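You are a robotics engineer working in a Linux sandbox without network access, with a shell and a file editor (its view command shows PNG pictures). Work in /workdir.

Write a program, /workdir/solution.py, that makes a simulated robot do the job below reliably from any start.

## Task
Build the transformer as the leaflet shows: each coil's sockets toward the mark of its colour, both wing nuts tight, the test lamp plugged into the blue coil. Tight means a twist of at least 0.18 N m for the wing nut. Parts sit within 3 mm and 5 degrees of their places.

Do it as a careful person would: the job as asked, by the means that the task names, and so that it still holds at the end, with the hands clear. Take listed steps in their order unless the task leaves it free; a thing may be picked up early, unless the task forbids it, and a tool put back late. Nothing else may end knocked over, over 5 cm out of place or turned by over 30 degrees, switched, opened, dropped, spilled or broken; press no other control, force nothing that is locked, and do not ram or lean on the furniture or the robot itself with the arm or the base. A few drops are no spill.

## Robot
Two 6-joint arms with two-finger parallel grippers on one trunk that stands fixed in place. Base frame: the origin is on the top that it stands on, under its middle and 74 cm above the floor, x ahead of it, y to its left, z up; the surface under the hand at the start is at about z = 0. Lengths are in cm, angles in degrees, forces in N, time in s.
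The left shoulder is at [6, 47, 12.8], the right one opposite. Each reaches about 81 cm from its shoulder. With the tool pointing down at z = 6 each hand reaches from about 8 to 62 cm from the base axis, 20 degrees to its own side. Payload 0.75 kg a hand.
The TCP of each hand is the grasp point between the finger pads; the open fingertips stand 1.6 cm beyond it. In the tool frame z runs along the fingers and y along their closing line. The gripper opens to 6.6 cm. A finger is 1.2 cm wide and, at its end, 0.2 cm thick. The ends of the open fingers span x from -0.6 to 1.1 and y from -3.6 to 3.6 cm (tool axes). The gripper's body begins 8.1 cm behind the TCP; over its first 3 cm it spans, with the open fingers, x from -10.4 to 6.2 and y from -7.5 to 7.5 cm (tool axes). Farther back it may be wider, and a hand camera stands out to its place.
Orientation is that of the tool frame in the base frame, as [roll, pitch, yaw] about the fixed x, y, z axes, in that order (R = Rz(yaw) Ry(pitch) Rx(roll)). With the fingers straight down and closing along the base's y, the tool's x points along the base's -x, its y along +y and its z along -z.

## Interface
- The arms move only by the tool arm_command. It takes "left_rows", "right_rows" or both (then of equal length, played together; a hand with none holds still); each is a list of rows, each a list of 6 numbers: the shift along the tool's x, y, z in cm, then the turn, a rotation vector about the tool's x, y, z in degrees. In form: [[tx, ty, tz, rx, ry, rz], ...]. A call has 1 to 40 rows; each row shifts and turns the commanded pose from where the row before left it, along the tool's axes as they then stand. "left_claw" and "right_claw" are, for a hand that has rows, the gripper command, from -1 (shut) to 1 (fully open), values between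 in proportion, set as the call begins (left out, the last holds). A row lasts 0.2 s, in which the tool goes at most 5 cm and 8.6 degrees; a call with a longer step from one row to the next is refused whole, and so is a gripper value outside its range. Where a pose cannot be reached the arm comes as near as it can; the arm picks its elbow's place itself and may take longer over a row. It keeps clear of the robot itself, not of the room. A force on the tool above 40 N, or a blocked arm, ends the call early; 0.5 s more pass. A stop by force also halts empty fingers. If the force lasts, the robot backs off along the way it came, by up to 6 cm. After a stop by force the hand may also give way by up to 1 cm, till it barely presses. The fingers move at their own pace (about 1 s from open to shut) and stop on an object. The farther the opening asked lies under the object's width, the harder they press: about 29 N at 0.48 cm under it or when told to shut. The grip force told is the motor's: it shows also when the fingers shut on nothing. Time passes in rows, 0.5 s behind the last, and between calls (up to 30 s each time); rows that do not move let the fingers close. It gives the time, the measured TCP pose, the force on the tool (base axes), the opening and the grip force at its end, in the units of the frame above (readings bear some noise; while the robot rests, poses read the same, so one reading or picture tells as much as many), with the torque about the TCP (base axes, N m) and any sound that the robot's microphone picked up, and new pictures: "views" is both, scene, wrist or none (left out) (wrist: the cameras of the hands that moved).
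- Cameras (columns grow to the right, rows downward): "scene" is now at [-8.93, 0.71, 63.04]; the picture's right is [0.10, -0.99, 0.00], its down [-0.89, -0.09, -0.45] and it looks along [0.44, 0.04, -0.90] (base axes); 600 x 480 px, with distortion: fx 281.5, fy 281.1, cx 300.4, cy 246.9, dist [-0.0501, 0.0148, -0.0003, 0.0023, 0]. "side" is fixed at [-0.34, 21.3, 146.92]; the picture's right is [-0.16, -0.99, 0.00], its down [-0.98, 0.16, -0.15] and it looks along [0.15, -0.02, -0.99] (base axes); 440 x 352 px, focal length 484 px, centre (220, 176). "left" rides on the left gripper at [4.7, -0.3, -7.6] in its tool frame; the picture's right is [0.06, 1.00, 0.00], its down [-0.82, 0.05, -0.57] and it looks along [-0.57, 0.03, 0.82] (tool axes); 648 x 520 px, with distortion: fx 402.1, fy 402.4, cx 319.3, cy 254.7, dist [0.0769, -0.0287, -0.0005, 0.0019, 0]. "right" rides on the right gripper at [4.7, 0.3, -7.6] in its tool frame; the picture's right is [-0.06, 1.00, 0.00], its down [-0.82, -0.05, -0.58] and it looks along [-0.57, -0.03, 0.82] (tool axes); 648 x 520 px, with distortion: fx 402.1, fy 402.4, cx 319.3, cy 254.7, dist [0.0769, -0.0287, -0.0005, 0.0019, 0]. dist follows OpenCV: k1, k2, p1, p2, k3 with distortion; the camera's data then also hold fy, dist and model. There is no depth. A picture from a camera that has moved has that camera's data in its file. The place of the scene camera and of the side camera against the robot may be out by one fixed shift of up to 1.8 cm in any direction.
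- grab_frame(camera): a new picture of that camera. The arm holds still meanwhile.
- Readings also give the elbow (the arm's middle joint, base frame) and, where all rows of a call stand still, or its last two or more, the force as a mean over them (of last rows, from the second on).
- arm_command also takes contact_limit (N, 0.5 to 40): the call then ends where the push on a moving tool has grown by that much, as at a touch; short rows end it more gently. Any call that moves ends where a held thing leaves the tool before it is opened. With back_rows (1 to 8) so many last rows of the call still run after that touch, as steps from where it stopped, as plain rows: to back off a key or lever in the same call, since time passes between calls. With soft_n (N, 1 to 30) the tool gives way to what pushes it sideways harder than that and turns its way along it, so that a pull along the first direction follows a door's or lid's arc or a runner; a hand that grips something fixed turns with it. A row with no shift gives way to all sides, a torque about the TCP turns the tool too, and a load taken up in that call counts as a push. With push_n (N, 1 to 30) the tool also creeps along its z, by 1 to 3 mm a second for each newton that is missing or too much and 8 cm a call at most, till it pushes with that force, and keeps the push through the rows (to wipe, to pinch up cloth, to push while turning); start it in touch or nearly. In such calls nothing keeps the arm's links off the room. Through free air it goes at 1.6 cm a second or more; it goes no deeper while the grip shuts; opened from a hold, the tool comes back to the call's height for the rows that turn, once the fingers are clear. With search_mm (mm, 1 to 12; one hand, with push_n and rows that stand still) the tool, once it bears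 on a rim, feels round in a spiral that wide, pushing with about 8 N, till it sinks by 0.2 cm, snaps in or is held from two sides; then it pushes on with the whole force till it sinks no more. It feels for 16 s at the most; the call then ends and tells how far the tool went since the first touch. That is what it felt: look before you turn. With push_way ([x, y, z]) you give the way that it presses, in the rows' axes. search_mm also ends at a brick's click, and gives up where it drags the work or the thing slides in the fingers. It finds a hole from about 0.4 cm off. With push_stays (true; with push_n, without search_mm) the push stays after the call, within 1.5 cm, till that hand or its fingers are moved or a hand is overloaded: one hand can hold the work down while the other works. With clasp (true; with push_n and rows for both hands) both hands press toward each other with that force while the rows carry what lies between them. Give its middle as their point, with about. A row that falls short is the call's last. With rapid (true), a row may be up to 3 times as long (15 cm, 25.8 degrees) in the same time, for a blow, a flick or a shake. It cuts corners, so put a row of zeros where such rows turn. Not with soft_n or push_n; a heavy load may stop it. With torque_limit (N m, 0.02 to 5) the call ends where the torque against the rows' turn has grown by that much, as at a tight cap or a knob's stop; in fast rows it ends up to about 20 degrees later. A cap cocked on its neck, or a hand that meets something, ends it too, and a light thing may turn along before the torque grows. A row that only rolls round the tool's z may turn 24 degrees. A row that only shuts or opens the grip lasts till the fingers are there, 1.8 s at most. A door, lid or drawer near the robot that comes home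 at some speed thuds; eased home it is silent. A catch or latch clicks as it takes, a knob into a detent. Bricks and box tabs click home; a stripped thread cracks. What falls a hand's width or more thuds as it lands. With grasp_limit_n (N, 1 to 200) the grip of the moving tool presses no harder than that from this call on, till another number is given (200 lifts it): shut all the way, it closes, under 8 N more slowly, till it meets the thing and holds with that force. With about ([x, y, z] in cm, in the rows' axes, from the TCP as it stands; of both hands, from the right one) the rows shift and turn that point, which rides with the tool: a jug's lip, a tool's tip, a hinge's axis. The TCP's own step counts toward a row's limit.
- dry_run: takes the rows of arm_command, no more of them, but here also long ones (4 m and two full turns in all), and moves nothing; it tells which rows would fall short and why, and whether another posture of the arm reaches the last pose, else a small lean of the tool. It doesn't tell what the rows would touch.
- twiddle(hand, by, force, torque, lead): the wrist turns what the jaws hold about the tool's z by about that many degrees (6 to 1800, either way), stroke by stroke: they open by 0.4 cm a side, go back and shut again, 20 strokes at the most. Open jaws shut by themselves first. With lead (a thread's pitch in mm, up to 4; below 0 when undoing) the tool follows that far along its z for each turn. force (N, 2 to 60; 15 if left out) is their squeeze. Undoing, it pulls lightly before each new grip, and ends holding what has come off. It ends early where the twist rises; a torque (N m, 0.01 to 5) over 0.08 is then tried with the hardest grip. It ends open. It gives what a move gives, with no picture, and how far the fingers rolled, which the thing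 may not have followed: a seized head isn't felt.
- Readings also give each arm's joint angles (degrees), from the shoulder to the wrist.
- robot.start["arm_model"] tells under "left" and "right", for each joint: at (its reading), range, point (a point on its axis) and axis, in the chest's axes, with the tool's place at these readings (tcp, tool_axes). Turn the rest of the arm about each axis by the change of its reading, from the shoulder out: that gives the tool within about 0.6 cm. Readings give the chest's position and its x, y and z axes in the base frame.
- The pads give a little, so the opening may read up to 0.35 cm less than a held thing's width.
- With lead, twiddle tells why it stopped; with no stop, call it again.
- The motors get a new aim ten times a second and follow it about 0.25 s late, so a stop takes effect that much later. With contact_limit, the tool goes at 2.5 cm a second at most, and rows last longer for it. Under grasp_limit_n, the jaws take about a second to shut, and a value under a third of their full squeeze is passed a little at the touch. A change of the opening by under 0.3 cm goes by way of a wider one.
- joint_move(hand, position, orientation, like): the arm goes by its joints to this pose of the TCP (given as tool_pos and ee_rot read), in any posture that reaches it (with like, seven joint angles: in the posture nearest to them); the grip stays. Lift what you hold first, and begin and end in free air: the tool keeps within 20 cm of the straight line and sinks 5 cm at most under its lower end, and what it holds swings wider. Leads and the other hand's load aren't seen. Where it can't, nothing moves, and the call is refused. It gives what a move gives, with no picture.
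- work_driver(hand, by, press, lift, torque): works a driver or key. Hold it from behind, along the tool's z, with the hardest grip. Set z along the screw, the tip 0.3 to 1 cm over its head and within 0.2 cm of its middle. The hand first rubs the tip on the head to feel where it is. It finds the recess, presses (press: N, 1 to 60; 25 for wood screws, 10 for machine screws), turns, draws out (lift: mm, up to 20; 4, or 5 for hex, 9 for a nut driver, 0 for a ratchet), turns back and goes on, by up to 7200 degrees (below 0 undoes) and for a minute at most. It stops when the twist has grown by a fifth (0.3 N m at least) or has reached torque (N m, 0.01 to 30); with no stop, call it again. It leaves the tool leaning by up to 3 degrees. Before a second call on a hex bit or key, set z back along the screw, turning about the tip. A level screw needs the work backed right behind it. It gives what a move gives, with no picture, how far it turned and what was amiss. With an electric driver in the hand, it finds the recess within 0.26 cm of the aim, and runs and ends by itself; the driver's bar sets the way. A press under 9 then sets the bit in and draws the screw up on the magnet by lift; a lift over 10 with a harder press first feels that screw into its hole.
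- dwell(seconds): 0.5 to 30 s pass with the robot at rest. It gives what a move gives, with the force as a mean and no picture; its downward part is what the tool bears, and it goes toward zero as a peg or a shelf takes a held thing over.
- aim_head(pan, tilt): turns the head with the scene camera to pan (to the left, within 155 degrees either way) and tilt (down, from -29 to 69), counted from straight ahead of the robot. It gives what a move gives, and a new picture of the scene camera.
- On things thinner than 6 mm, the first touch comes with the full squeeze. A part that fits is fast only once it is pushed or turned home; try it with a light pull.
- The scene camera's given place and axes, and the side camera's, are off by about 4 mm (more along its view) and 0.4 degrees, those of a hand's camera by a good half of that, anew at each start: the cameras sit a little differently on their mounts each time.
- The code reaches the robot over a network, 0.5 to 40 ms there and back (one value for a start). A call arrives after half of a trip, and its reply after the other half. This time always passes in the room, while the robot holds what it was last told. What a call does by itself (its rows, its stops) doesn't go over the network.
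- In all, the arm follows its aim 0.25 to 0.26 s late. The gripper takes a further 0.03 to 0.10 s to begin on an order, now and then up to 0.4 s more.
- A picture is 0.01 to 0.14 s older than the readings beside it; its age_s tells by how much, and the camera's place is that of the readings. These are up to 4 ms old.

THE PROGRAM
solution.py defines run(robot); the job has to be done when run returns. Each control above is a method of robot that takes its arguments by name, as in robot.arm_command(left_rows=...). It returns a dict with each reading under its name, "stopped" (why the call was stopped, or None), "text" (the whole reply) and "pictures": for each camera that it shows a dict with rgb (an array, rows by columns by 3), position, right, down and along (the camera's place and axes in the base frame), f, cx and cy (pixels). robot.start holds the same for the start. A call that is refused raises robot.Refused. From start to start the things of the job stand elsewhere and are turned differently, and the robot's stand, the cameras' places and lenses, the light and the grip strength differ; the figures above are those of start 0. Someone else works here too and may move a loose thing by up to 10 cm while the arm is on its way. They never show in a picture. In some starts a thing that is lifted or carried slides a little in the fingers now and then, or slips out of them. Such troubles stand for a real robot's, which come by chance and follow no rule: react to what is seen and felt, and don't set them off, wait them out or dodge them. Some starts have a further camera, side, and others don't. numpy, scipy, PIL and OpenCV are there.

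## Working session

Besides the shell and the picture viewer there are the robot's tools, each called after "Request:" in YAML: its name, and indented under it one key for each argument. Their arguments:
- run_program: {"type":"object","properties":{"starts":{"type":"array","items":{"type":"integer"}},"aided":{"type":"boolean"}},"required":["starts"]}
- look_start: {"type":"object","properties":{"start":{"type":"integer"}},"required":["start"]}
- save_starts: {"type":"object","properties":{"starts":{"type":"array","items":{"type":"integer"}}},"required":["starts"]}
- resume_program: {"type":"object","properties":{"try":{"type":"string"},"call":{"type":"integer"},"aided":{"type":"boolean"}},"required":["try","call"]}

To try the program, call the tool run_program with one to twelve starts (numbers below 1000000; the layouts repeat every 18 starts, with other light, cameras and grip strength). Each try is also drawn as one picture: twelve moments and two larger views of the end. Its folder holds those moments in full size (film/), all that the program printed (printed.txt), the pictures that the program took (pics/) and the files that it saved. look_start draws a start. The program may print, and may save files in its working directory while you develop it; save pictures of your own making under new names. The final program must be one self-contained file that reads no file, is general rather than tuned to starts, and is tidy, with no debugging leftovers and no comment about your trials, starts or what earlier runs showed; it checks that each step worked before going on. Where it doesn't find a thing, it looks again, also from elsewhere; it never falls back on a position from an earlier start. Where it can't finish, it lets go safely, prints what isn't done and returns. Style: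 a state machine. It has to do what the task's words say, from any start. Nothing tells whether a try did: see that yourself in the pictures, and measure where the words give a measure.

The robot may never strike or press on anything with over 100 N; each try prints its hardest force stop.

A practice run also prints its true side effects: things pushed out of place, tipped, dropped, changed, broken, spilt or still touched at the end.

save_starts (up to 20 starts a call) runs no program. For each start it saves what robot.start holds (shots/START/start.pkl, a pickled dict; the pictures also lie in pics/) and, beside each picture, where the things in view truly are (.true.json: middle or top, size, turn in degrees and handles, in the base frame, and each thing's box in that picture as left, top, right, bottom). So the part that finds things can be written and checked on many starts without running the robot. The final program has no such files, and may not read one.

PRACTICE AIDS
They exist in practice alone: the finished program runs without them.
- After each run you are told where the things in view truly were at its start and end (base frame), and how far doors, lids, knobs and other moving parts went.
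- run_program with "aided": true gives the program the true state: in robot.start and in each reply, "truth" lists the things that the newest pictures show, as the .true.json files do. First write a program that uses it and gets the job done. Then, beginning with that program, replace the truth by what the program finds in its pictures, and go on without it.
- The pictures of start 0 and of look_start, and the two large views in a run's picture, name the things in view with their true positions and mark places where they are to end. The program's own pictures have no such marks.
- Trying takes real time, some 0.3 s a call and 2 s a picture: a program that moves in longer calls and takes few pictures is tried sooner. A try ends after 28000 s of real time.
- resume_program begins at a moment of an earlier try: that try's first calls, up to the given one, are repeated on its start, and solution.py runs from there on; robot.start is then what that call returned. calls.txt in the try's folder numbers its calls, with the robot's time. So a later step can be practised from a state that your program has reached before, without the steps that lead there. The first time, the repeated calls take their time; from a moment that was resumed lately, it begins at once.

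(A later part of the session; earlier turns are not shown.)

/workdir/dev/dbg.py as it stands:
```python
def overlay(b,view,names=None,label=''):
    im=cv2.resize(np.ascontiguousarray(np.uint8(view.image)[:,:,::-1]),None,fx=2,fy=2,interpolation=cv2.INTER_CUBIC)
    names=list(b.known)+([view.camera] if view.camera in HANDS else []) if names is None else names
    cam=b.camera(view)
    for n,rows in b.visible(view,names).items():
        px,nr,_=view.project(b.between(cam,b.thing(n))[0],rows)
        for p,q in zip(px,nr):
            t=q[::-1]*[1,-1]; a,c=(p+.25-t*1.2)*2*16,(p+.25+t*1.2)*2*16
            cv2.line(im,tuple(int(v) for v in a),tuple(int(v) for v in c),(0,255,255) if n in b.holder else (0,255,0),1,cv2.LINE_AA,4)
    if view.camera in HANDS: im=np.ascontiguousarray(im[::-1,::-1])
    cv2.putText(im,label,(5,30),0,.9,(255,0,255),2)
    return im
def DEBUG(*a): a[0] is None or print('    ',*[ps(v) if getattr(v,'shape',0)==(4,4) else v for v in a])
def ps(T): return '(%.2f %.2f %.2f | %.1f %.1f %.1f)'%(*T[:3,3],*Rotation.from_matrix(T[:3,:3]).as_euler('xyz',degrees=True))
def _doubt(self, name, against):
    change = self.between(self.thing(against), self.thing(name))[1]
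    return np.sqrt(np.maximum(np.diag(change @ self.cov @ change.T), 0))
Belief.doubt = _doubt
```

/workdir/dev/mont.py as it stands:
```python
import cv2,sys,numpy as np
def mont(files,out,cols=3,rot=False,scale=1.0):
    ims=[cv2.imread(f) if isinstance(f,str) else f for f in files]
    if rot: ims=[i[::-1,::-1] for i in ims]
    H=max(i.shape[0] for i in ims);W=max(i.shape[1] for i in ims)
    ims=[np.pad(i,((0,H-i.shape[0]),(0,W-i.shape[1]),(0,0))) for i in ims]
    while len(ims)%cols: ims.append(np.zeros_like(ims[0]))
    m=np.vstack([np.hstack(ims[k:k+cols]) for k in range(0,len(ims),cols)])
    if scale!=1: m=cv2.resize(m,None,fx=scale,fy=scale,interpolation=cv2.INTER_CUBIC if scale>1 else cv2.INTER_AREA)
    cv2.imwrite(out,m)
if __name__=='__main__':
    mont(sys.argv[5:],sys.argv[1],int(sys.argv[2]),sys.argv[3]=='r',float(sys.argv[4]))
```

Request:
run_program:
  starts: [46,47,48,49,50,51,52,53,144,162,163,181]
  aided: false

```text
start 46: the program ran to its end; ended at 883 s after 615 calls; force stops 0; side effects: none; picture: runs/036_start46/film.png
truly, at the start (base frame, cm): iron core middle [35.6, 19.5, 4.6], turned -90.0 degrees; red coil middle [24.5, 22.8, 3.1], turned -82.0 degrees; blue coil middle [24.8, 14.1, 3.1], turned -96.0 degrees; iron yoke middle [38.4, -27.5, 2.0], turned -4.0 degrees; clamp bar middle [29.8, -22.5, 2.2], turned -90.0 degrees; wing nut middle [20.9, -16.0, 2.0], turned -160.0 degrees; wing nut middle [23.3, -21.2, 2.0], turned -160.0 degrees; test lamp middle [22.1, -27.5, 3.8], turned -90.0 degrees; core stand middle [25.3, -2.0, 7.2], turned -90.0 degrees; grey work board middle [30.6, -2.0, 1.3], turned -90.0 degrees; knurled nut middle [21.9, -44.5, 1.7], turned 180.0 degrees; red banana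 plug middle [22.0, 36.0, 0.6], turned 94.0 degrees; red patch lead middle [37.0, 38.0, 0.2]; air duct middle [52.3, -45.0, 1.7], turned 0.0 degrees; repair board middle [40.1, -50.5, 0.5], turned 0.0 degrees; red banana plug middle [22.0, 40.0, 0.6], turned 117.0 degrees
truly, at the end (base frame, cm): iron core middle [26.7, -2.1, 6.4], turned 90.0 degrees; red coil middle [25.3, 1.6, 6.9], turned -90.0 degrees; blue coil middle [25.3, -5.9, 6.9], turned -89.0 degrees; iron yoke middle [26.7, -2.1, 10.4], turned 90.0 degrees; clamp bar middle [26.6, -2.2, 11.8], turned -90.0 degrees; wing nut middle [26.6, 5.7, 13.2], turned -166.0 degrees; wing nut middle [26.6, -9.9, 13.2], turned 103.0 degrees; test lamp middle [22.5, -5.9, 7.7], turned 91.0 degrees; red banana plug middle [22.0, 36.0, 0.6], turned 94.0 degrees; knurled nut middle [21.9, -44.5, 1.7], turned 180.0 degrees; red patch lead middle [37.0, 38.0, 0.2]; red banana plug middle [22.0, 40.0, 0.6], turned 117.0 degrees; yellow banana plug middle [22.0, 42.4, 0.6], turned -95.0 degrees; yellow patch lead middle [37.0, 44.4, 0.2]; yellow banana plug middle [22.0, 46.4, 0.6], turned 91.0 degrees; repair board middle [40.1, -50.5, 0.5], turned 0.0 degrees
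The transformer is built.

start 47: the program ran to its end; ended at 861 s after 580 calls; force stops 0; side effects: none; picture: runs/036_start47/film.png
truly, at the start (base frame, cm): iron core middle [35.6, 19.5, 4.6], turned -90.0 degrees; red coil middle [24.5, 22.8, 3.1], turned -82.0 degrees; blue coil middle [24.8, 14.1, 3.1], turned -96.0 degrees; iron yoke middle [38.4, -27.5, 2.0], turned -4.0 degrees; clamp bar middle [29.8, -22.5, 2.2], turned -90.0 degrees; wing nut middle [20.9, -16.0, 2.0], turned -160.0 degrees; wing nut middle [23.3, -21.2, 2.0], turned -160.0 degrees; test lamp middle [22.1, -27.5, 3.8], turned -90.0 degrees; core stand middle [25.3, -2.0, 7.2], turned -90.0 degrees; grey work board middle [30.6, -2.0, 1.3], turned -90.0 degrees; knurled nut middle [21.9, -44.5, 1.7], turned 180.0 degrees; red banana plug middle [22.0, 36.0, 0.6], turned 94.0 degrees; red patch lead middle [37.0, 38.0, 0.2]; air duct middle [52.3, -45.0, 1.7], turned 0.0 degrees; red banana plug middle [22.0, 40.0, 0.6], turned 117.0 degrees; repair board middle [40.1, -50.5, 0.5], turned 0.0 degrees
truly, at the end (base frame, cm): iron core middle [26.6, -2.1, 6.4], turned 90.0 degrees; red coil middle [25.3, 1.6, 6.9], turned -90.0 degrees; blue coil middle [25.3, -5.8, 6.9], turned -91.0 degrees; iron yoke middle [26.6, -2.2, 10.4], turned 90.0 degrees; clamp bar middle [26.6, -2.1, 11.8], turned 90.0 degrees; wing nut middle [26.6, 5.7, 13.2], turned -166.0 degrees; wing nut middle [26.6, -9.9, 13.2], turned 104.0 degrees; test lamp middle [22.5, -5.8, 7.7], turned 90.0 degrees; red banana plug middle [22.0, 36.0, 0.6], turned 94.0 degrees; knurled nut middle [21.9, -44.5, 1.7], turned 180.0 degrees; red patch lead middle [37.0, 38.0, 0.2]; red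 banana plug middle [22.0, 40.0, 0.6], turned 117.0 degrees; yellow banana plug middle [22.0, 42.4, 0.6], turned -95.0 degrees; yellow patch lead middle [37.0, 44.4, 0.2]; yellow banana plug middle [22.0, 46.4, 0.6], turned 91.0 degrees; repair board middle [40.1, -50.5, 0.5], turned 0.0 degrees
Trouble at the core: the core has slipped.
The transformer is built.

start 48: the program ran to its end; ended at 795 s after 539 calls; force stops 0; side effects: none; picture: runs/036_start48/film.png
truly, at the start (base frame, cm): iron core middle [35.6, 19.5, 4.6], turned -90.0 degrees; red coil middle [24.5, 22.8, 3.1], turned -82.0 degrees; blue coil middle [24.8, 14.1, 3.1], turned -96.0 degrees; iron yoke middle [38.4, -27.5, 2.0], turned -4.0 degrees; clamp bar middle [29.8, -22.5, 2.2], turned -90.0 degrees; wing nut middle [20.9, -16.0, 2.0], turned -160.0 degrees; wing nut middle [23.3, -21.2, 2.0], turned -160.0 degrees; test lamp middle [22.1, -27.5, 3.8], turned -90.0 degrees; core stand middle [25.3, -2.0, 7.2], turned -90.0 degrees; grey work board middle [30.6, -2.0, 1.3], turned -90.0 degrees; knurled nut middle [21.9, -44.5, 1.7], turned 180.0 degrees; red banana plug middle [22.0, 36.0, 0.6], turned 94.0 degrees; red patch lead middle [37.0, 38.0, 0.2]; air duct middle [52.3, -45.0, 1.7], turned 0.0 degrees; red banana plug middle [22.0, 40.0, 0.6], turned 117.0 degrees; repair board middle [40.1, -50.5, 0.5], turned 0.0 degrees
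truly, at the end (base frame, cm): iron core middle [26.6, -2.2, 6.4], turned -90.0 degrees; red coil middle [25.3, 1.5, 6.9], turned -90.0 degrees; blue coil middle [25.3, -5.9, 6.9], turned -89.0 degrees; iron yoke middle [26.6, -2.2, 10.4], turned -90.0 degrees; clamp bar middle [26.6, -2.2, 11.8], turned -90.0 degrees; wing nut middle [26.6, 5.7, 13.2], turned -164.0 degrees; wing nut middle [26.6, -9.9, 13.2], turned 102.0 degrees; test lamp middle [22.5, -6.0, 7.7], turned -89.0 degrees; red banana plug middle [22.0, 36.0, 0.6], turned 94.0 degrees; red patch lead middle [37.0, 38.0, 0.2]; knurled nut middle [21.9, -44.5, 1.7], turned 180.0 degrees; red banana plug middle [22.0, 40.0, 0.6], turned 117.0 degrees; yellow banana plug middle [22.0, 42.4, 0.6], turned -95.0 degrees; yellow patch lead middle [37.0, 44.4, 0.2]; yellow banana plug middle [22.0, 46.4, 0.6], turned 91.0 degrees; repair board middle [40.1, -50.5, 0.5], turned 0.0 degrees
Trouble at the yoke: the yoke isn't where it was.
The transformer is built.

start 49: the program ran to its end; ended at 740 s after 489 calls; force stops 0; side effects: none; picture: runs/036_start49/film.png
truly, at the start (base frame, cm): iron core middle [35.6, 19.5, 4.6], turned -90.0 degrees; red coil middle [24.5, 22.8, 3.1], turned -82.0 degrees; blue coil middle [24.8, 14.1, 3.1], turned -96.0 degrees; iron yoke middle [38.4, -27.5, 2.0], turned -4.0 degrees; clamp bar middle [29.8, -22.5, 2.2], turned -90.0 degrees; wing nut middle [20.9, -16.0, 2.0], turned -160.0 degrees; wing nut middle [23.3, -21.2, 2.0], turned -160.0 degrees; test lamp middle [22.1, -27.5, 3.8], turned -90.0 degrees; core stand middle [25.3, -2.0, 7.2], turned -90.0 degrees; grey work board middle [30.6, -2.0, 1.3], turned -90.0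 degrees; knurled nut middle [21.9, -44.5, 1.7], turned 180.0 degrees; red banana plug middle [22.0, 36.0, 0.6], turned 94.0 degrees; red patch lead middle [37.0, 38.0, 0.2]; air duct middle [52.3, -45.0, 1.7], turned 0.0 degrees; repair board middle [40.1, -50.5, 0.5], turned 0.0 degrees; red banana plug middle [22.0, 40.0, 0.6], turned 117.0 degrees
truly, at the end (base frame, cm): iron core middle [26.7, -2.1, 6.4], turned 90.0 degrees; red coil middle [25.3, 1.6, 6.9], turned -90.0 degrees; blue coil middle [25.3, -5.8, 6.9], turned -91.0 degrees; iron yoke middle [26.6, -2.0, 10.4], turned 90.0 degrees; clamp bar middle [26.6, -2.1, 11.8], turned -90.0 degrees; wing nut middle [26.7, 5.8, 13.2], turned -165.0 degrees; wing nut middle [26.6, -9.8, 13.2], turned 106.0 degrees; test lamp middle [22.5, -5.7, 7.7], turned 90.0 degrees; red banana plug middle [22.0, 36.0, 0.6], turned 94.0 degrees; red patch lead middle [37.0, 38.0, 0.2]; knurled nut middle [21.9, -44.5, 1.7], turned 180.0 degrees; red banana plug middle [22.0, 40.0, 0.6], turned 117.0 degrees; yellow banana plug middle [22.0, 42.4, 0.6], turned -95.0 degrees; yellow patch lead middle [37.0, 44.4, 0.2]; yellow banana plug middle [22.0, 46.4, 0.6], turned 91.0 degrees; repair board middle [40.1, -50.5, 0.5], turned 0.0 degrees
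The transformer is built.

start 50: the program ran to its end; ended at 830 s after 537 calls; force stops 0; side effects: none; picture: runs/036_start50/film.png
truly, at the start (base frame, cm): iron core middle [35.6, 19.5, 4.6], turned -90.0 degrees; red coil middle [24.5, 22.8, 3.1], turned -82.0 degrees; blue coil middle [24.8, 14.1, 3.1], turned -96.0 degrees; iron yoke middle [38.4, -27.5, 2.0], turned -4.0 degrees; clamp bar middle [29.8, -22.5, 2.2], turned -90.0 degrees; wing nut middle [20.9, -16.0, 2.0], turned -160.0 degrees; wing nut middle [23.3, -21.2, 2.0], turned -160.0 degrees; test lamp middle [22.1, -27.5, 3.8], turned -90.0 degrees; core stand middle [25.3, -2.0, 7.2], turned -90.0 degrees; grey work board middle [30.6, -2.0, 1.3], turned -90.0 degrees; knurled nut middle [21.9, -44.5, 1.7], turned 180.0 degrees; red banana plug middle [22.0, 36.0, 0.6], turned 94.0 degrees; red patch lead middle [37.0, 38.0, 0.2]; air duct middle [52.3, -45.0, 1.7], turned 0.0 degrees; repair board middle [40.1, -50.5, 0.5], turned 0.0 degrees; red banana plug middle [22.0, 40.0, 0.6], turned 117.0 degrees
truly, at the end (base frame, cm): iron core middle [26.7, -1.9, 6.4], turned 91.0 degrees; red coil middle [25.3, 1.7, 6.9], turned -89.0 degrees; blue coil middle [25.4, -5.7, 6.9], turned -89.0 degrees; iron yoke middle [26.7, -1.9, 10.4], turned 91.0 degrees; clamp bar middle [26.7, -1.9, 11.8], turned -90.0 degrees; wing nut middle [26.7, 5.9, 13.2], turned 60.0 degrees; wing nut middle [26.7, -9.7, 13.2], turned 107.0 degrees; test lamp middle [22.6, -5.7, 7.7], turned 90.0 degrees; red banana plug middle [22.0, 36.0, 0.6], turned 94.0 degrees; red banana plug middle [22.0, 40.0, 0.6], turned 117.0 degrees; red patch lead middle [37.0, 38.0, 0.2];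 knurled nut middle [21.9, -44.5, 1.7], turned 180.0 degrees; yellow banana plug middle [22.0, 42.4, 0.6], turned -95.0 degrees; yellow patch lead middle [37.0, 44.4, 0.2]; yellow banana plug middle [22.0, 46.4, 0.6], turned 91.0 degrees; black banana plug middle [22.0, 48.8, 0.6], turned 112.0 degrees
Trouble at the second nut: the second nut isn't where it was.
The transformer is built.

start 51: the program ran to its end; ended at 788 s after 535 calls; force stops 0; side effects: none; picture: runs/036_start51/film.png
truly, at the start (base frame, cm): iron core middle [35.6, 19.5, 4.6], turned -90.0 degrees; red coil middle [24.5, 22.8, 3.1], turned -82.0 degrees; blue coil middle [24.8, 14.1, 3.1], turned -96.0 degrees; iron yoke middle [38.4, -27.5, 2.0], turned -4.0 degrees; clamp bar middle [29.8, -22.5, 2.2], turned -90.0 degrees; wing nut middle [20.9, -16.0, 2.0], turned -160.0 degrees; wing nut middle [23.3, -21.2, 2.0], turned -160.0 degrees; test lamp middle [22.1, -27.5, 3.8], turned -90.0 degrees; core stand middle [25.3, -2.0, 7.2], turned -90.0 degrees; grey work board middle [30.6, -2.0, 1.3], turned -90.0 degrees; red banana plug middle [22.0, 36.0, 0.6], turned 94.0 degrees; red patch lead middle [37.0, 38.0, 0.2]; knurled nut middle [21.9, -44.5, 1.7], turned 180.0 degrees; red banana plug middle [22.0, 40.0, 0.6], turned 117.0 degrees; transformer leaflet middle [60.6, 36.5, 13.3], turned -90.0 degrees; yellow banana plug middle [22.0, 42.4, 0.6], turned -95.0 degrees
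truly, at the end (base frame, cm): iron core middle [26.6, -1.9, 6.4], turned 90.0 degrees; red coil middle [25.2, 1.7, 6.9], turned -90.0 degrees; blue coil middle [25.3, -5.7, 6.9], turned -91.0 degrees; iron yoke middle [26.6, -1.9, 10.4], turned 90.0 degrees; clamp bar middle [26.5, -2.1, 11.8], turned 90.0 degrees; wing nut middle [26.6, 5.8, 13.2], turned -167.0 degrees; wing nut middle [26.6, -9.8, 13.2], turned 105.0 degrees; test lamp middle [22.5, -5.6, 7.7], turned 90.0 degrees; red banana plug middle [22.0, 36.0, 0.6], turned 94.0 degrees; knurled nut middle [21.9, -44.5, 1.7], turned 180.0 degrees; red patch lead middle [37.0, 38.0, 0.2]; red banana plug middle [22.0, 40.0, 0.6], turned 117.0 degrees; yellow banana plug middle [22.0, 42.4, 0.6], turned -95.0 degrees; yellow patch lead middle [37.0, 44.4, 0.2]; yellow banana plug middle [22.0, 46.4, 0.6], turned 91.0 degrees; repair board middle [40.1, -50.5, 0.5], turned 0.0 degrees
The transformer is built.

start 52: the program ran to its end; ended at 780 s after 523 calls; force stops 0; side effects: none; picture: runs/036_start52/film.png
truly, at the start (base frame, cm): iron core middle [35.6, 19.5, 4.6], turned -90.0 degrees; red coil middle [24.5, 22.8, 3.1], turned -82.0 degrees; blue coil middle [24.8, 14.1, 3.1], turned -96.0 degrees; iron yoke middle [38.4, -27.5, 2.0], turned -4.0 degrees; clamp bar middle [29.8, -22.5, 2.2], turned -90.0 degrees; wing nut middle [20.9, -16.0, 2.0], turned -160.0 degrees; wing nut middle [23.3, -21.2, 2.0], turned -160.0 degrees; test lamp middle [22.1, -27.5, 3.8], turned -90.0 degrees; core stand middle [25.3, -2.0, 7.2], turned -90.0 degrees; grey work board middle [30.6, -2.0, 1.3], turned -90.0 degrees; red patch lead middle [37.0, 38.0, 0.2]; red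 banana plug middle [22.0, 36.0, 0.6], turned 94.0 degrees; knurled nut middle [21.9, -44.5, 1.7], turned 180.0 degrees; red banana plug middle [22.0, 40.0, 0.6], turned 117.0 degrees; transformer leaflet middle [60.6, 36.5, 13.3], turned -90.0 degrees; air duct middle [52.3, -45.0, 1.7], turned 0.0 degrees
truly, at the end (base frame, cm): iron core middle [26.6, -2.0, 6.4], turned 90.0 degrees; red coil middle [25.3, 1.6, 6.9], turned -90.0 degrees; blue coil middle [25.3, -5.8, 6.9], turned -90.0 degrees; iron yoke middle [26.6, -2.0, 10.4], turned 90.0 degrees; clamp bar middle [26.6, -2.1, 11.8], turned -90.0 degrees; wing nut middle [26.6, 5.8, 13.2], turned -164.0 degrees; wing nut middle [26.6, -9.8, 13.2], turned 110.0 degrees; test lamp middle [22.5, -5.8, 7.7], turned 90.0 degrees; red banana plug middle [22.0, 36.0, 0.6], turned 94.0 degrees; knurled nut middle [21.9, -44.5, 1.7], turned 180.0 degrees; red patch lead middle [37.0, 38.0, 0.2]; red banana plug middle [22.0, 40.0, 0.6], turned 117.0 degrees; yellow banana plug middle [22.0, 42.4, 0.6], turned -95.0 degrees; yellow patch lead middle [37.0, 44.4, 0.2]; yellow banana plug middle [22.0, 46.4, 0.6], turned 91.0 degrees; repair board middle [40.1, -50.5, 0.5], turned 0.0 degrees
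The transformer is built.

start 53: the program ran to its end; ended at 779 s after 522 calls; force stops 0; side effects: none; picture: runs/036_start53/film.png
truly, at the start (base frame, cm): iron core middle [35.6, 19.5, 4.6], turned -90.0 degrees; red coil middle [24.5, 22.8, 3.1], turned -82.0 degrees; blue coil middle [24.8, 14.1, 3.1], turned -96.0 degrees; iron yoke middle [38.4, -27.5, 2.0], turned -4.0 degrees; clamp bar middle [29.8, -22.5, 2.2], turned -90.0 degrees; wing nut middle [20.9, -16.0, 2.0], turned -160.0 degrees; wing nut middle [23.3, -21.2, 2.0], turned -160.0 degrees; test lamp middle [22.1, -27.5, 3.8], turned -90.0 degrees; core stand middle [25.3, -2.0, 7.2], turned -90.0 degrees; grey work board middle [30.6, -2.0, 1.3], turned -90.0 degrees; knurled nut middle [21.9, -44.5, 1.7], turned 180.0 degrees; air duct middle [52.3, -45.0, 1.7], turned 0.0 degrees; repair board middle [40.1, -50.5, 0.5], turned 0.0 degrees; red banana plug middle [22.0, 36.0, 0.6], turned 94.0 degrees; red patch lead middle [37.0, 38.0, 0.2]; class computer middle [34.1, -54.0, 3.7], turned 0.0 degrees
truly, at the end (base frame, cm): iron core middle [26.7, -2.1, 6.4], turned 90.0 degrees; red coil middle [25.3, 1.6, 6.9], turned -89.0 degrees; blue coil middle [25.4, -5.8, 6.9], turned -90.0 degrees; iron yoke middle [26.7, -2.0, 10.4], turned 90.0 degrees; clamp bar middle [26.6, -2.1, 11.8], turned -90.0 degrees; wing nut middle [26.6, 5.8, 13.2], turned -165.0 degrees; wing nut middle [26.6, -9.8, 13.2], turned 106.0 degrees; test lamp middle [22.5, -5.7, 7.7], turned 90.0 degrees; red banana plug middle [22.0, 36.0, 0.6], turned 94.0 degrees; knurled nut middle [21.9, -44.5, 1.7], turned 180.0 degrees; red patch lead middle [37.0, 38.0, 0.2]; red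 banana plug middle [22.0, 40.0, 0.6], turned 117.0 degrees; yellow banana plug middle [22.0, 42.4, 0.6], turned -95.0 degrees; yellow patch lead middle [37.0, 44.4, 0.2]; yellow banana plug middle [22.0, 46.4, 0.6], turned 91.0 degrees; repair board middle [40.1, -50.5, 0.5], turned 0.0 degrees
The transformer is built.

start 144: the program ran to its end; ended at 797 s after 536 calls; force stops 0; side effects: none; picture: runs/036_start144/film.png
truly, at the start (base frame, cm): iron core middle [30.6, 24.5, 4.6], turned -90.0 degrees; red coil middle [19.5, 27.8, 3.1], turned -82.0 degrees; blue coil middle [19.8, 19.1, 3.1], turned -96.0 degrees; iron yoke middle [33.4, -22.5, 2.0], turned -4.0 degrees; clamp bar middle [24.8, -17.5, 2.2], turned -90.0 degrees; wing nut middle [15.9, -11.0, 2.0], turned -160.0 degrees; wing nut middle [18.3, -16.2, 2.0], turned -160.0 degrees; test lamp middle [17.1, -22.5, 3.8], turned -90.0 degrees; grey work board middle [25.6, 3.0, 1.3], turned -90.0 degrees; core stand middle [20.4, 3.0, 7.2], turned -90.0 degrees; red patch lead middle [32.0, 43.0, 0.2]; red banana plug middle [17.0, 41.0, 0.6], turned 94.0 degrees; transformer leaflet middle [54.9, 41.2, 13.3], turned -89.0 degrees; air duct middle [47.3, -40.0, 1.7], turned 0.0 degrees; red banana plug middle [17.0, 45.0, 0.6], turned 117.0 degrees; knurled nut middle [16.9, -39.5, 1.7], turned 180.0 degrees
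truly, at the end (base frame, cm): iron core middle [21.6, 2.9, 6.4], turned -90.0 degrees; red coil middle [20.2, 6.6, 6.9], turned -91.0 degrees; blue coil middle [20.3, -0.8, 6.9], turned -91.0 degrees; iron yoke middle [21.6, 3.0, 10.4], turned -90.0 degrees; clamp bar middle [21.6, 3.0, 11.8], turned -91.0 degrees; wing nut middle [21.6, 10.7, 13.2], turned -164.0 degrees; wing nut middle [21.6, -4.9, 13.2], turned 151.0 degrees; test lamp middle [17.4, -0.8, 7.7], turned 89.0 degrees; red banana plug middle [17.0, 41.0, 0.6], turned 94.0 degrees; red patch lead middle [32.0, 43.0, 0.2]; knurled nut middle [16.9, -39.5, 1.7], turned 180.0 degrees; red banana plug middle [17.0, 45.0, 0.6], turned 117.0 degrees; yellow banana plug middle [17.0, 47.4, 0.6], turned -95.0 degrees; yellow patch lead middle [32.0, 49.4, 0.2]; yellow banana plug middle [17.0, 51.4, 0.6], turned 91.0 degrees; repair board middle [35.1, -45.5, 0.5], turned 0.0 degrees
Trouble at the yoke: the yoke isn't where it was.
Trouble at the second nut: the second nut binds before it is down.
The transformer is built.

start 162: the program ran to its end; ended at 767 s after 515 calls; force stops 0; side effects: none; picture: runs/036_start162/film.png
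truly, at the start (base frame, cm): iron core middle [30.6, 24.5, 4.6], turned -90.0 degrees; red coil middle [19.5, 27.8, 3.1], turned -82.0 degrees; blue coil middle [19.8, 19.1, 3.1], turned -96.0 degrees; iron yoke middle [33.4, -22.5, 2.0], turned -4.0 degrees; clamp bar middle [24.8, -17.5, 2.2], turned -90.0 degrees; wing nut middle [15.9, -11.0, 2.0], turned -160.0 degrees; wing nut middle [18.3, -16.2, 2.0], turned -160.0 degrees; test lamp middle [17.1, -22.5, 3.8], turned -90.0 degrees; core stand middle [20.4, 3.0, 7.2], turned -90.0 degrees; grey work board middle [25.6, 3.0, 1.3], turned -90.0 degrees; red patch lead middle [32.0, 43.0, 0.2]; red banana plug middle [17.0, 41.0, 0.6], turned 94.0 degrees; transformer leaflet middle [54.9, 41.2, 13.3], turned -89.0 degrees; knurled nut middle [16.9, -39.5, 1.7], turned 180.0 degrees; red banana plug middle [17.0, 45.0, 0.6], turned 117.0 degrees; yellow patch lead middle [32.0, 49.4, 0.2]
truly, at the end (base frame, cm): iron core middle [21.6, 2.9, 6.4], turned 90.0 degrees; red coil middle [20.3, 6.6, 6.9], turned -90.0 degrees; blue coil middle [20.3, -0.8, 6.9], turned -90.0 degrees; iron yoke middle [21.6, 3.0, 10.4], turned 90.0 degrees; clamp bar middle [21.6, 2.9, 11.8], turned -90.0 degrees; wing nut middle [21.6, 10.8, 13.2], turned -168.0 degrees; wing nut middle [21.6, -4.8, 13.2], turned 151.0 degrees; test lamp middle [17.5, -0.8, 7.7], turned 90.0 degrees; red banana plug middle [17.0, 41.0, 0.6], turned 94.0 degrees; red patch lead middle [32.0, 43.0, 0.2]; red banana plug middle [17.0, 45.0, 0.6], turned 117.0 degrees; knurled nut middle [16.9, -39.5, 1.7], turned 180.0 degrees; yellow banana plug middle [17.0, 47.4, 0.6], turned -95.0 degrees; yellow patch lead middle [32.0, 49.4, 0.2];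 yellow banana plug middle [17.0, 51.4, 0.6], turned 91.0 degrees; repair board middle [35.1, -45.5, 0.5], turned 0.0 degrees
The transformer is built.

start 163: the program ran to its end; ended at 413 s after 325 calls; force stops 0; side effects: tf bar is still touched; picture: runs/036_start163/film.png
truly, at the start (base frame, cm): iron core middle [35.6, 24.5, 4.6], turned -90.0 degrees; red coil middle [24.5, 27.8, 3.1], turned -82.0 degrees; blue coil middle [24.8, 19.1, 3.1], turned -96.0 degrees; iron yoke middle [38.4, -22.5, 2.0], turned -4.0 degrees; clamp bar middle [29.8, -17.5, 2.2], turned -90.0 degrees; wing nut middle [20.9, -11.0, 2.0], turned -160.0 degrees; wing nut middle [23.3, -16.2, 2.0], turned -160.0 degrees; test lamp middle [22.1, -22.5, 3.8], turned -90.0 degrees; core stand middle [25.4, 3.0, 7.2], turned -90.0 degrees; grey work board middle [30.6, 3.0, 1.3], turned -90.0 degrees; red patch lead middle [37.0, 43.0, 0.2]; red banana plug middle [22.0, 41.0, 0.6], turned 94.0 degrees; transformer leaflet middle [60.1, 39.9, 13.3], turned -90.0 degrees; red banana plug middle [22.0, 45.0, 0.6], turned 117.0 degrees; knurled nut middle [21.9, -39.5, 1.7], turned 180.0 degrees; yellow patch lead middle [37.0, 49.4, 0.2]
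truly, at the end (base frame, cm): iron core middle [26.7, 3.0, 6.4], turned 90.0 degrees; red coil middle [25.4, 6.6, 6.9], turned -90.0 degrees; blue coil middle [25.4, -0.7, 6.9], turned -90.0 degrees; iron yoke middle [26.7, 3.1, 10.4], turned -90.0 degrees; clamp bar middle [25.8, 3.3, 29.5], turned 90.0 degrees; wing nut middle [20.9, -11.0, 2.0], turned -160.0 degrees; wing nut middle [23.3, -16.2, 2.0], turned -160.0 degrees; test lamp middle [22.1, -22.5, 3.8], turned -90.0 degrees; red banana plug middle [22.0, 41.0, 0.6], turned 94.0 degrees; red banana plug middle [22.0, 45.0, 0.6], turned 117.0 degrees; red patch lead middle [37.0, 43.0, 0.2]; yellow banana plug middle [22.0, 47.4, 0.6], turned -95.0 degrees; yellow banana plug middle [22.0, 51.4, 0.6], turned 91.0 degrees; yellow patch lead middle [37.0, 49.4, 0.2]; core stand middle [25.4, 3.0, 7.2], turned -90.0 degrees; black banana plug middle [22.0, 53.8, 0.6], turned 112.0 degrees
Trouble at the clamp bar: the clamp bar doesn't go in.
Trouble at the clamp bar: there is no place to leave the clamp bar.
Trouble at the clamp bar: there is no place to leave the clamp bar.
Trouble at the clamp bar: there is no place to leave the clamp bar.
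Trouble at the clamp bar: there is no place to leave the clamp bar.
Trouble at the clamp bar: there is no place to leave the clamp bar.
Trouble at the clamp bar: there is no place to leave the clamp bar.
Trouble at the clamp bar: there is no place to leave the clamp bar.
Trouble at the clamp bar: there is no place to leave the clamp bar.
Trouble at the clamp bar: there is no place to leave the clamp bar.
Trouble at the clamp bar: there is no place to leave the clamp bar.
Not done: clamp bar, first nut, second nut, lamp

start 181: the program ran to its end; ended at 799 s after 508 calls; force stops 0; side effects: none; picture: runs/036_start181/film.png
truly, at the start (base frame, cm): iron core middle [35.6, 24.5, 4.6], turned -90.0 degrees; red coil middle [24.5, 27.8, 3.1], turned -82.0 degrees; blue coil middle [24.8, 19.1, 3.1], turned -96.0 degrees; iron yoke middle [38.4, -22.5, 2.0], turned -4.0 degrees; clamp bar middle [29.8, -17.5, 2.2], turned -90.0 degrees; wing nut middle [20.9, -11.0, 2.0], turned -160.0 degrees; wing nut middle [23.3, -16.2, 2.0], turned -160.0 degrees; test lamp middle [22.1, -22.5, 3.8], turned -90.0 degrees; core stand middle [25.4, 3.0, 7.2], turned -90.0 degrees; grey work board middle [30.6, 3.0, 1.3], turned -90.0 degrees; red patch lead middle [37.0, 43.0, 0.2]; red banana plug middle [22.0, 41.0, 0.6], turned 94.0 degrees; transformer leaflet middle [60.1, 39.9, 13.3], turned -90.0 degrees; red banana plug middle [22.0, 45.0, 0.6], turned 117.0 degrees; yellow patch lead middle [37.0, 49.4, 0.2]; yellow banana plug middle [22.0, 47.4, 0.6], turned -95.0 degrees
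truly, at the end (base frame, cm): iron core middle [26.7, 2.9, 6.4], turned -90.0 degrees; red coil middle [25.4, 6.5, 6.9], turned -90.0 degrees; blue coil middle [25.4, -0.8, 6.9], turned -91.0 degrees; iron yoke middle [26.7, 2.9, 10.4], turned 90.0 degrees; clamp bar middle [26.6, 2.9, 11.8], turned -90.0 degrees; wing nut middle [26.6, 10.7, 13.2], turned -166.0 degrees; wing nut middle [26.6, -4.9, 13.2], turned 107.0 degrees; test lamp middle [22.5, -0.8, 7.7], turned 90.0 degrees; red banana plug middle [22.0, 41.0, 0.6], turned 94.0 degrees; red patch lead middle [37.0, 43.0, 0.2]; red banana plug middle [22.0, 45.0, 0.6], turned 117.0 degrees; knurled nut middle [21.9, -39.5, 1.7], turned 180.0 degrees; yellow banana plug middle [22.0, 47.4, 0.6], turned -95.0 degrees; yellow patch lead middle [37.0, 49.4, 0.2]; yellow banana plug middle [22.0, 51.4, 0.6], turned 91.0 degrees; repair board middle [40.1, -45.5, 0.5], turned 0.0 degrees
Trouble at the clamp bar: the right arm was stopped: stopped in row 22 (right hand): the held thing left the tool; the commanded pose is now the measured one.
The transformer is built.
```

View /workdir/runs/036_start163/film.png

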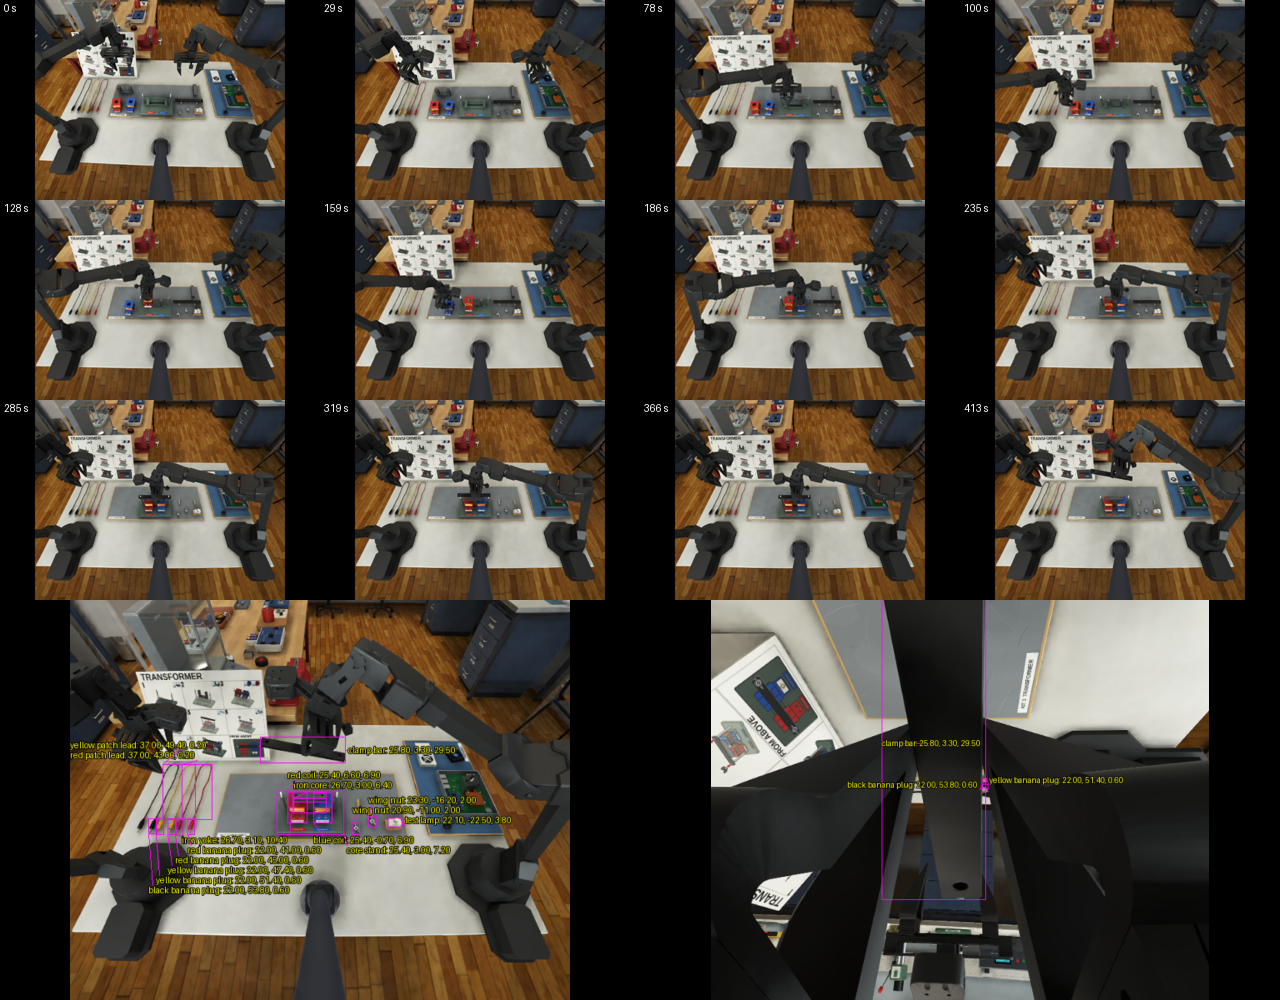

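```bash
cd /workdir; ls runs/036_start163 runs/036_start163/pics | head -30; ls runs/036_start163/pics | wc -l; tail -90 runs/036_start163/calls.txt | cut -c1-220; cat dev/ld.py | head -80
```

```text
runs/036_start163:
calls.txt
film
film.png
pics
printed.txt
solution.py

runs/036_start163/pics:
000_left.json
000_left.png
000_right.json
000_right.png
000_scene.json
000_scene.png
000_side.json
000_side.png
003_scene.json
003_scene.png
004_scene.json
004_scene.png
008_left.json
008_left.png
009_right.json
009_right.png
010_scene.json
010_scene.png
014_left.json
014_left.png
016_left.json
160
236 323.9 s arm_command
237 324.8 s arm_command
238 324.9 s grab_frame
239 326.1 s arm_command
240 327.0 s arm_command
241 327.9 s arm_command
242 328.8 s arm_command
243 329.8 s arm_command
244 330.7 s arm_command
245 331.6 s arm_command
246 332.5 s arm_command
247 333.6 s arm_command
248 334.8 s arm_command
249 335.7 s arm_command
250 336.6 s arm_command
251 337.8 s arm_command
252 337.8 s grab_frame
253 338.5 s grab_frame
254 340.1 s grab_frame
255 341.7 s arm_command
256 342.6 s arm_command
257 342.7 s grab_frame
258 343.8 s arm_command
259 344.7 s arm_command
260 345.7 s arm_command
261 346.6 s arm_command
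262 347.5 s arm_command
263 348.4 s arm_command
264 349.4 s arm_command
265 350.3 s arm_command
266 351.2 s arm_command
267 352.3 s arm_command
268 352.3 s grab_frame
269 352.9 s grab_frame
270 354.6 s grab_frame
271 356.3 s arm_command
272 357.2 s arm_command
273 357.2 s grab_frame
274 358.7 s arm_command
275 359.6 s arm_command
276 360.5 s arm_command
277 361.4 s arm_command
278 362.5 s arm_command
279 363.5 s arm_command
280 364.4 s arm_command
281 365.5 s arm_command
282 365.5 s grab_frame
283 366.2 s grab_frame
284 367.2 s grab_frame
285 368.8 s arm_command
286 369.7 s arm_command
287 369.8 s grab_frame
288 371.1 s arm_command
289 372.1 s arm_command
290 373.2 s arm_command
291 373.2 s grab_frame
292 373.6 s grab_frame
293 374.6 s grab_frame
294 375.8 s arm_command
295 376.8 s arm_command
296 377.7 s arm_command
297 378.7 s arm_command
298 378.7 s grab_frame
299 379.9 s arm_command
300 380.8 s arm_command
301 381.7 s arm_command
302 382.7 s arm_command
303 383.6 s arm_command
304 384.5 s arm_command
305 385.4 s arm_command
306 386.4 s arm_command
307 387.5 s arm_command
308 388.4 s arm_command
309 389.5 s arm_command
310 390.4 s arm_command
311 391.6 s arm_command
312 391.6 s grab_frame
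313 392.2 s grab_frame
314 393.9 s grab_frame
315 395.6 s arm_command
316 397.3 s arm_command
317 399.0 s arm_command
318 400.8 s arm_command
319 402.6 s arm_command
320 404.4 s arm_command
321 406.1 s arm_command
322 407.9 s arm_command
323 409.7 s arm_command
324 411.4 s arm_command
325 413.2 s arm_command
import sys,time,pickle,glob; sys.path.insert(0,'/workdir/dev')
from mont import mont
exec(''.join(open(f).read() for f in sorted(glob.glob('/workdir/src/*.py'))+['/workdir/dev/dbg.py']))
np.set_printoptions(suppress=True,linewidth=220,precision=2)
def log(run): return pickle.load(open(glob.glob(f'/workdir/runs/{run}*/log.pkl')[0],'rb'))
def start(n): return pickle.load(open(f'/workdir/shots/{n}/start.pkl','rb'))

def state(run,n):
    d=pickle.load(open(glob.glob(f'/workdir/runs/{run}*/s{n:04d}.pkl')[0],'rb')); rig=Rig.__new__(Rig); rig.arms={}
    for h in HANDS: rig.arms[h]=Arm.__new__(Arm); rig.arms[h].__dict__.update(d['arms'][h])
    rig.belief=Belief.__new__(Belief); rig.belief.__dict__.update(d['belief']); rig.belief.arms=rig.arms; rig.belief.__dict__.setdefault('ghosts',[]); rig.more=d['more']
    return rig
def views(run,n):
    out=[]
    for d in pickle.load(open(glob.glob(f'/workdir/runs/{run}*/v{n:04d}.pkl')[0],'rb')):
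        v=View.__new__(View); v.__dict__.update(d); v.image=np.float32(v.image); out.append(v)
    return out
import json
def pictures(run):
    """call number -> picture dict"""
    d=glob.glob(f'/workdir/runs/{run}*')[0]; files=sorted(glob.glob(d+'/pics/*.png'),key=lambda f:int(f.split('/')[-1].split('_')[0]))
    calls=[e for e in log(run) if e[1] in ('grab_frame','aim_head')]; files=files[len(files)-len(calls):]
    assert len(files)==len(calls),(len(files),len(calls))
    return {e[0]:f for e,f in zip(calls,files) if e[1]=='grab_frame'}
def load_picture(f):
    j=json.load(open(f[:-4]+'.json')); j['rgb']=cv2.imread(f)[:,:,::-1]; return j
def replay(run,rig,first,last):
    """yields (n, view or None, entry) after feeding the readings"""
    P=pictures(run)
    for e in log(run):
        if first<e[0]<=last:
            for hand,arm in rig.arms.items() if e[1]!='grab_frame' else ():
                before=arm.reading; arm.read(e[3]); rig.belief.moved(hand,gap(arm.reading,before))
            v=None
            if e[0] in P:
                c=e[2]['camera']; v=View(c,load_picture(P[e[0]]))
                if c in HANDS: v.cover_fingers(rig.belief.value[c,'mount'],rig.arms[c].width)
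            yield e[0],v,e
```

```bash
cd /workdir; ls runs/036_start163/pics/*.png | sed 's/.*\///' | tr '\n' ' '; cat dev/mk.py; cat dev/mont.py; cat dev/dbg.py | head -120
```

```text
000_left.png 000_right.png 000_scene.png 000_side.png 003_scene.png 004_scene.png 008_left.png 009_right.png 010_scene.png 014_left.png 016_left.png 019_left.png 023_left.png 026_left.png 033_left.png 047_left.png 053_left.png 056_left.png 058_left.png 060_left.png 066_left.png 069_left.png 076_left.png 096_left.png 102_left.png 105_left.png 107_left.png 109_left.png 116_left.png 118_left.png 119_scene.png 120_right.png 124_left.png 143_left.png 148_left.png 152_right.png 154_right.png 156_right.png 162_right.png 164_right.png 171_right.png 182_right.png 187_right.png 190_right.png 192_right.png 194_right.png 199_right.png 202_right.png 207_right.png 220_right.png 221_scene.png 222_left.png 224_right.png 240_right.png 241_scene.png 242_left.png 247_right.png 259_right.png 260_scene.png 261_left.png 266_right.png 281_right.png 282_scene.png 283_left.png 286_right.png 297_right.png 298_scene.png 299_left.png 302_right.png 311_right.png 312_scene.png 313_left.png 316_right.png 320_right.png 321_scene.png 322_left.png 327_right.png 341_right.png 342_scene.png 343_left.png #!/usr/bin/env python
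"""mk.py tail [run call]: dev build (env X = extra code); mk.py final"""
import sys,glob,base64,os
src=''.join(open(f).read()+'\n\n' for f in sorted(glob.glob('/workdir/src/*.py'))).rstrip()+'\n'
import re
src=re.sub(r'\n{4,}','\n\n\n',src)
if sys.argv[1]=='final': src=re.sub(r'(?m)^ *DEBUG\(.*\n','',src)
else:
    state=None
    if len(sys.argv)>2: state=base64.b64encode(open(glob.glob(f'/workdir/runs/{sys.argv[2]}*/s{int(sys.argv[3]):04d}.pkl')[0],'rb').read())
    src+=open('/workdir/dev/dbg.py').read()+open('/workdir/dev/harness.py').read()+open(f'/workdir/dev/{sys.argv[1]}.py').read()+f'\nSTATE={state!r}\n'+os.environ.get('X','')+'\n'
compile(src,'s','exec'); open('/workdir/solution.py','w').write(src); print(len(src.split('\n')),'lines')
import cv2,sys,numpy as np
def mont(files,out,cols=3,rot=False,scale=1.0):
    ims=[cv2.imread(f) if isinstance(f,str) else f for f in files]
    if rot: ims=[i[::-1,::-1] for i in ims]
    H=max(i.shape[0] for i in ims);W=max(i.shape[1] for i in ims)
    ims=[np.pad(i,((0,H-i.shape[0]),(0,W-i.shape[1]),(0,0))) for i in ims]
    while len(ims)%cols: ims.append(np.zeros_like(ims[0]))
    m=np.vstack([np.hstack(ims[k:k+cols]) for k in range(0,len(ims),cols)])
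    if scale!=1: m=cv2.resize(m,None,fx=scale,fy=scale,interpolation=cv2.INTER_CUBIC if scale>1 else cv2.INTER_AREA)
    cv2.imwrite(out,m)
if __name__=='__main__':
    mont(sys.argv[5:],sys.argv[1],int(sys.argv[2]),sys.argv[3]=='r',float(sys.argv[4]))
def overlay(b,view,names=None,label=''):
    im=cv2.resize(np.ascontiguousarray(np.uint8(view.image)[:,:,::-1]),None,fx=2,fy=2,interpolation=cv2.INTER_CUBIC)
    names=list(b.known)+([view.camera] if view.camera in HANDS else []) if names is None else names
    cam=b.camera(view)
    for n,rows in b.visible(view,names).items():
        px,nr,_=view.project(b.between(cam,b.thing(n))[0],rows)
        for p,q in zip(px,nr):
            t=q[::-1]*[1,-1]; a,c=(p+.25-t*1.2)*2*16,(p+.25+t*1.2)*2*16
            cv2.line(im,tuple(int(v) for v in a),tuple(int(v) for v in c),(0,255,255) if n in b.holder else (0,255,0),1,cv2.LINE_AA,4)
    if view.camera in HANDS: im=np.ascontiguousarray(im[::-1,::-1])
    cv2.putText(im,label,(5,30),0,.9,(255,0,255),2)
    return im
def DEBUG(*a): a[0] is None or print('    ',*[ps(v) if getattr(v,'shape',0)==(4,4) else v for v in a])
def ps(T): return '(%.2f %.2f %.2f | %.1f %.1f %.1f)'%(*T[:3,3],*Rotation.from_matrix(T[:3,:3]).as_euler('xyz',degrees=True))
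def _doubt(self, name, against):
    change = self.between(self.thing(against), self.thing(name))[1]
    return np.sqrt(np.maximum(np.diag(change @ self.cov @ change.T), 0))
Belief.doubt = _doubt
```

```bash
cd /workdir; P=runs/036_start163/pics; python dev/mont.py /tmp/m.png 4 r 0.6 $P/{194,199,202,207,220,224,240,247,259,266,281,286,297,302,311,316,320,327,341}_right.png
```

```text
(no output)
```

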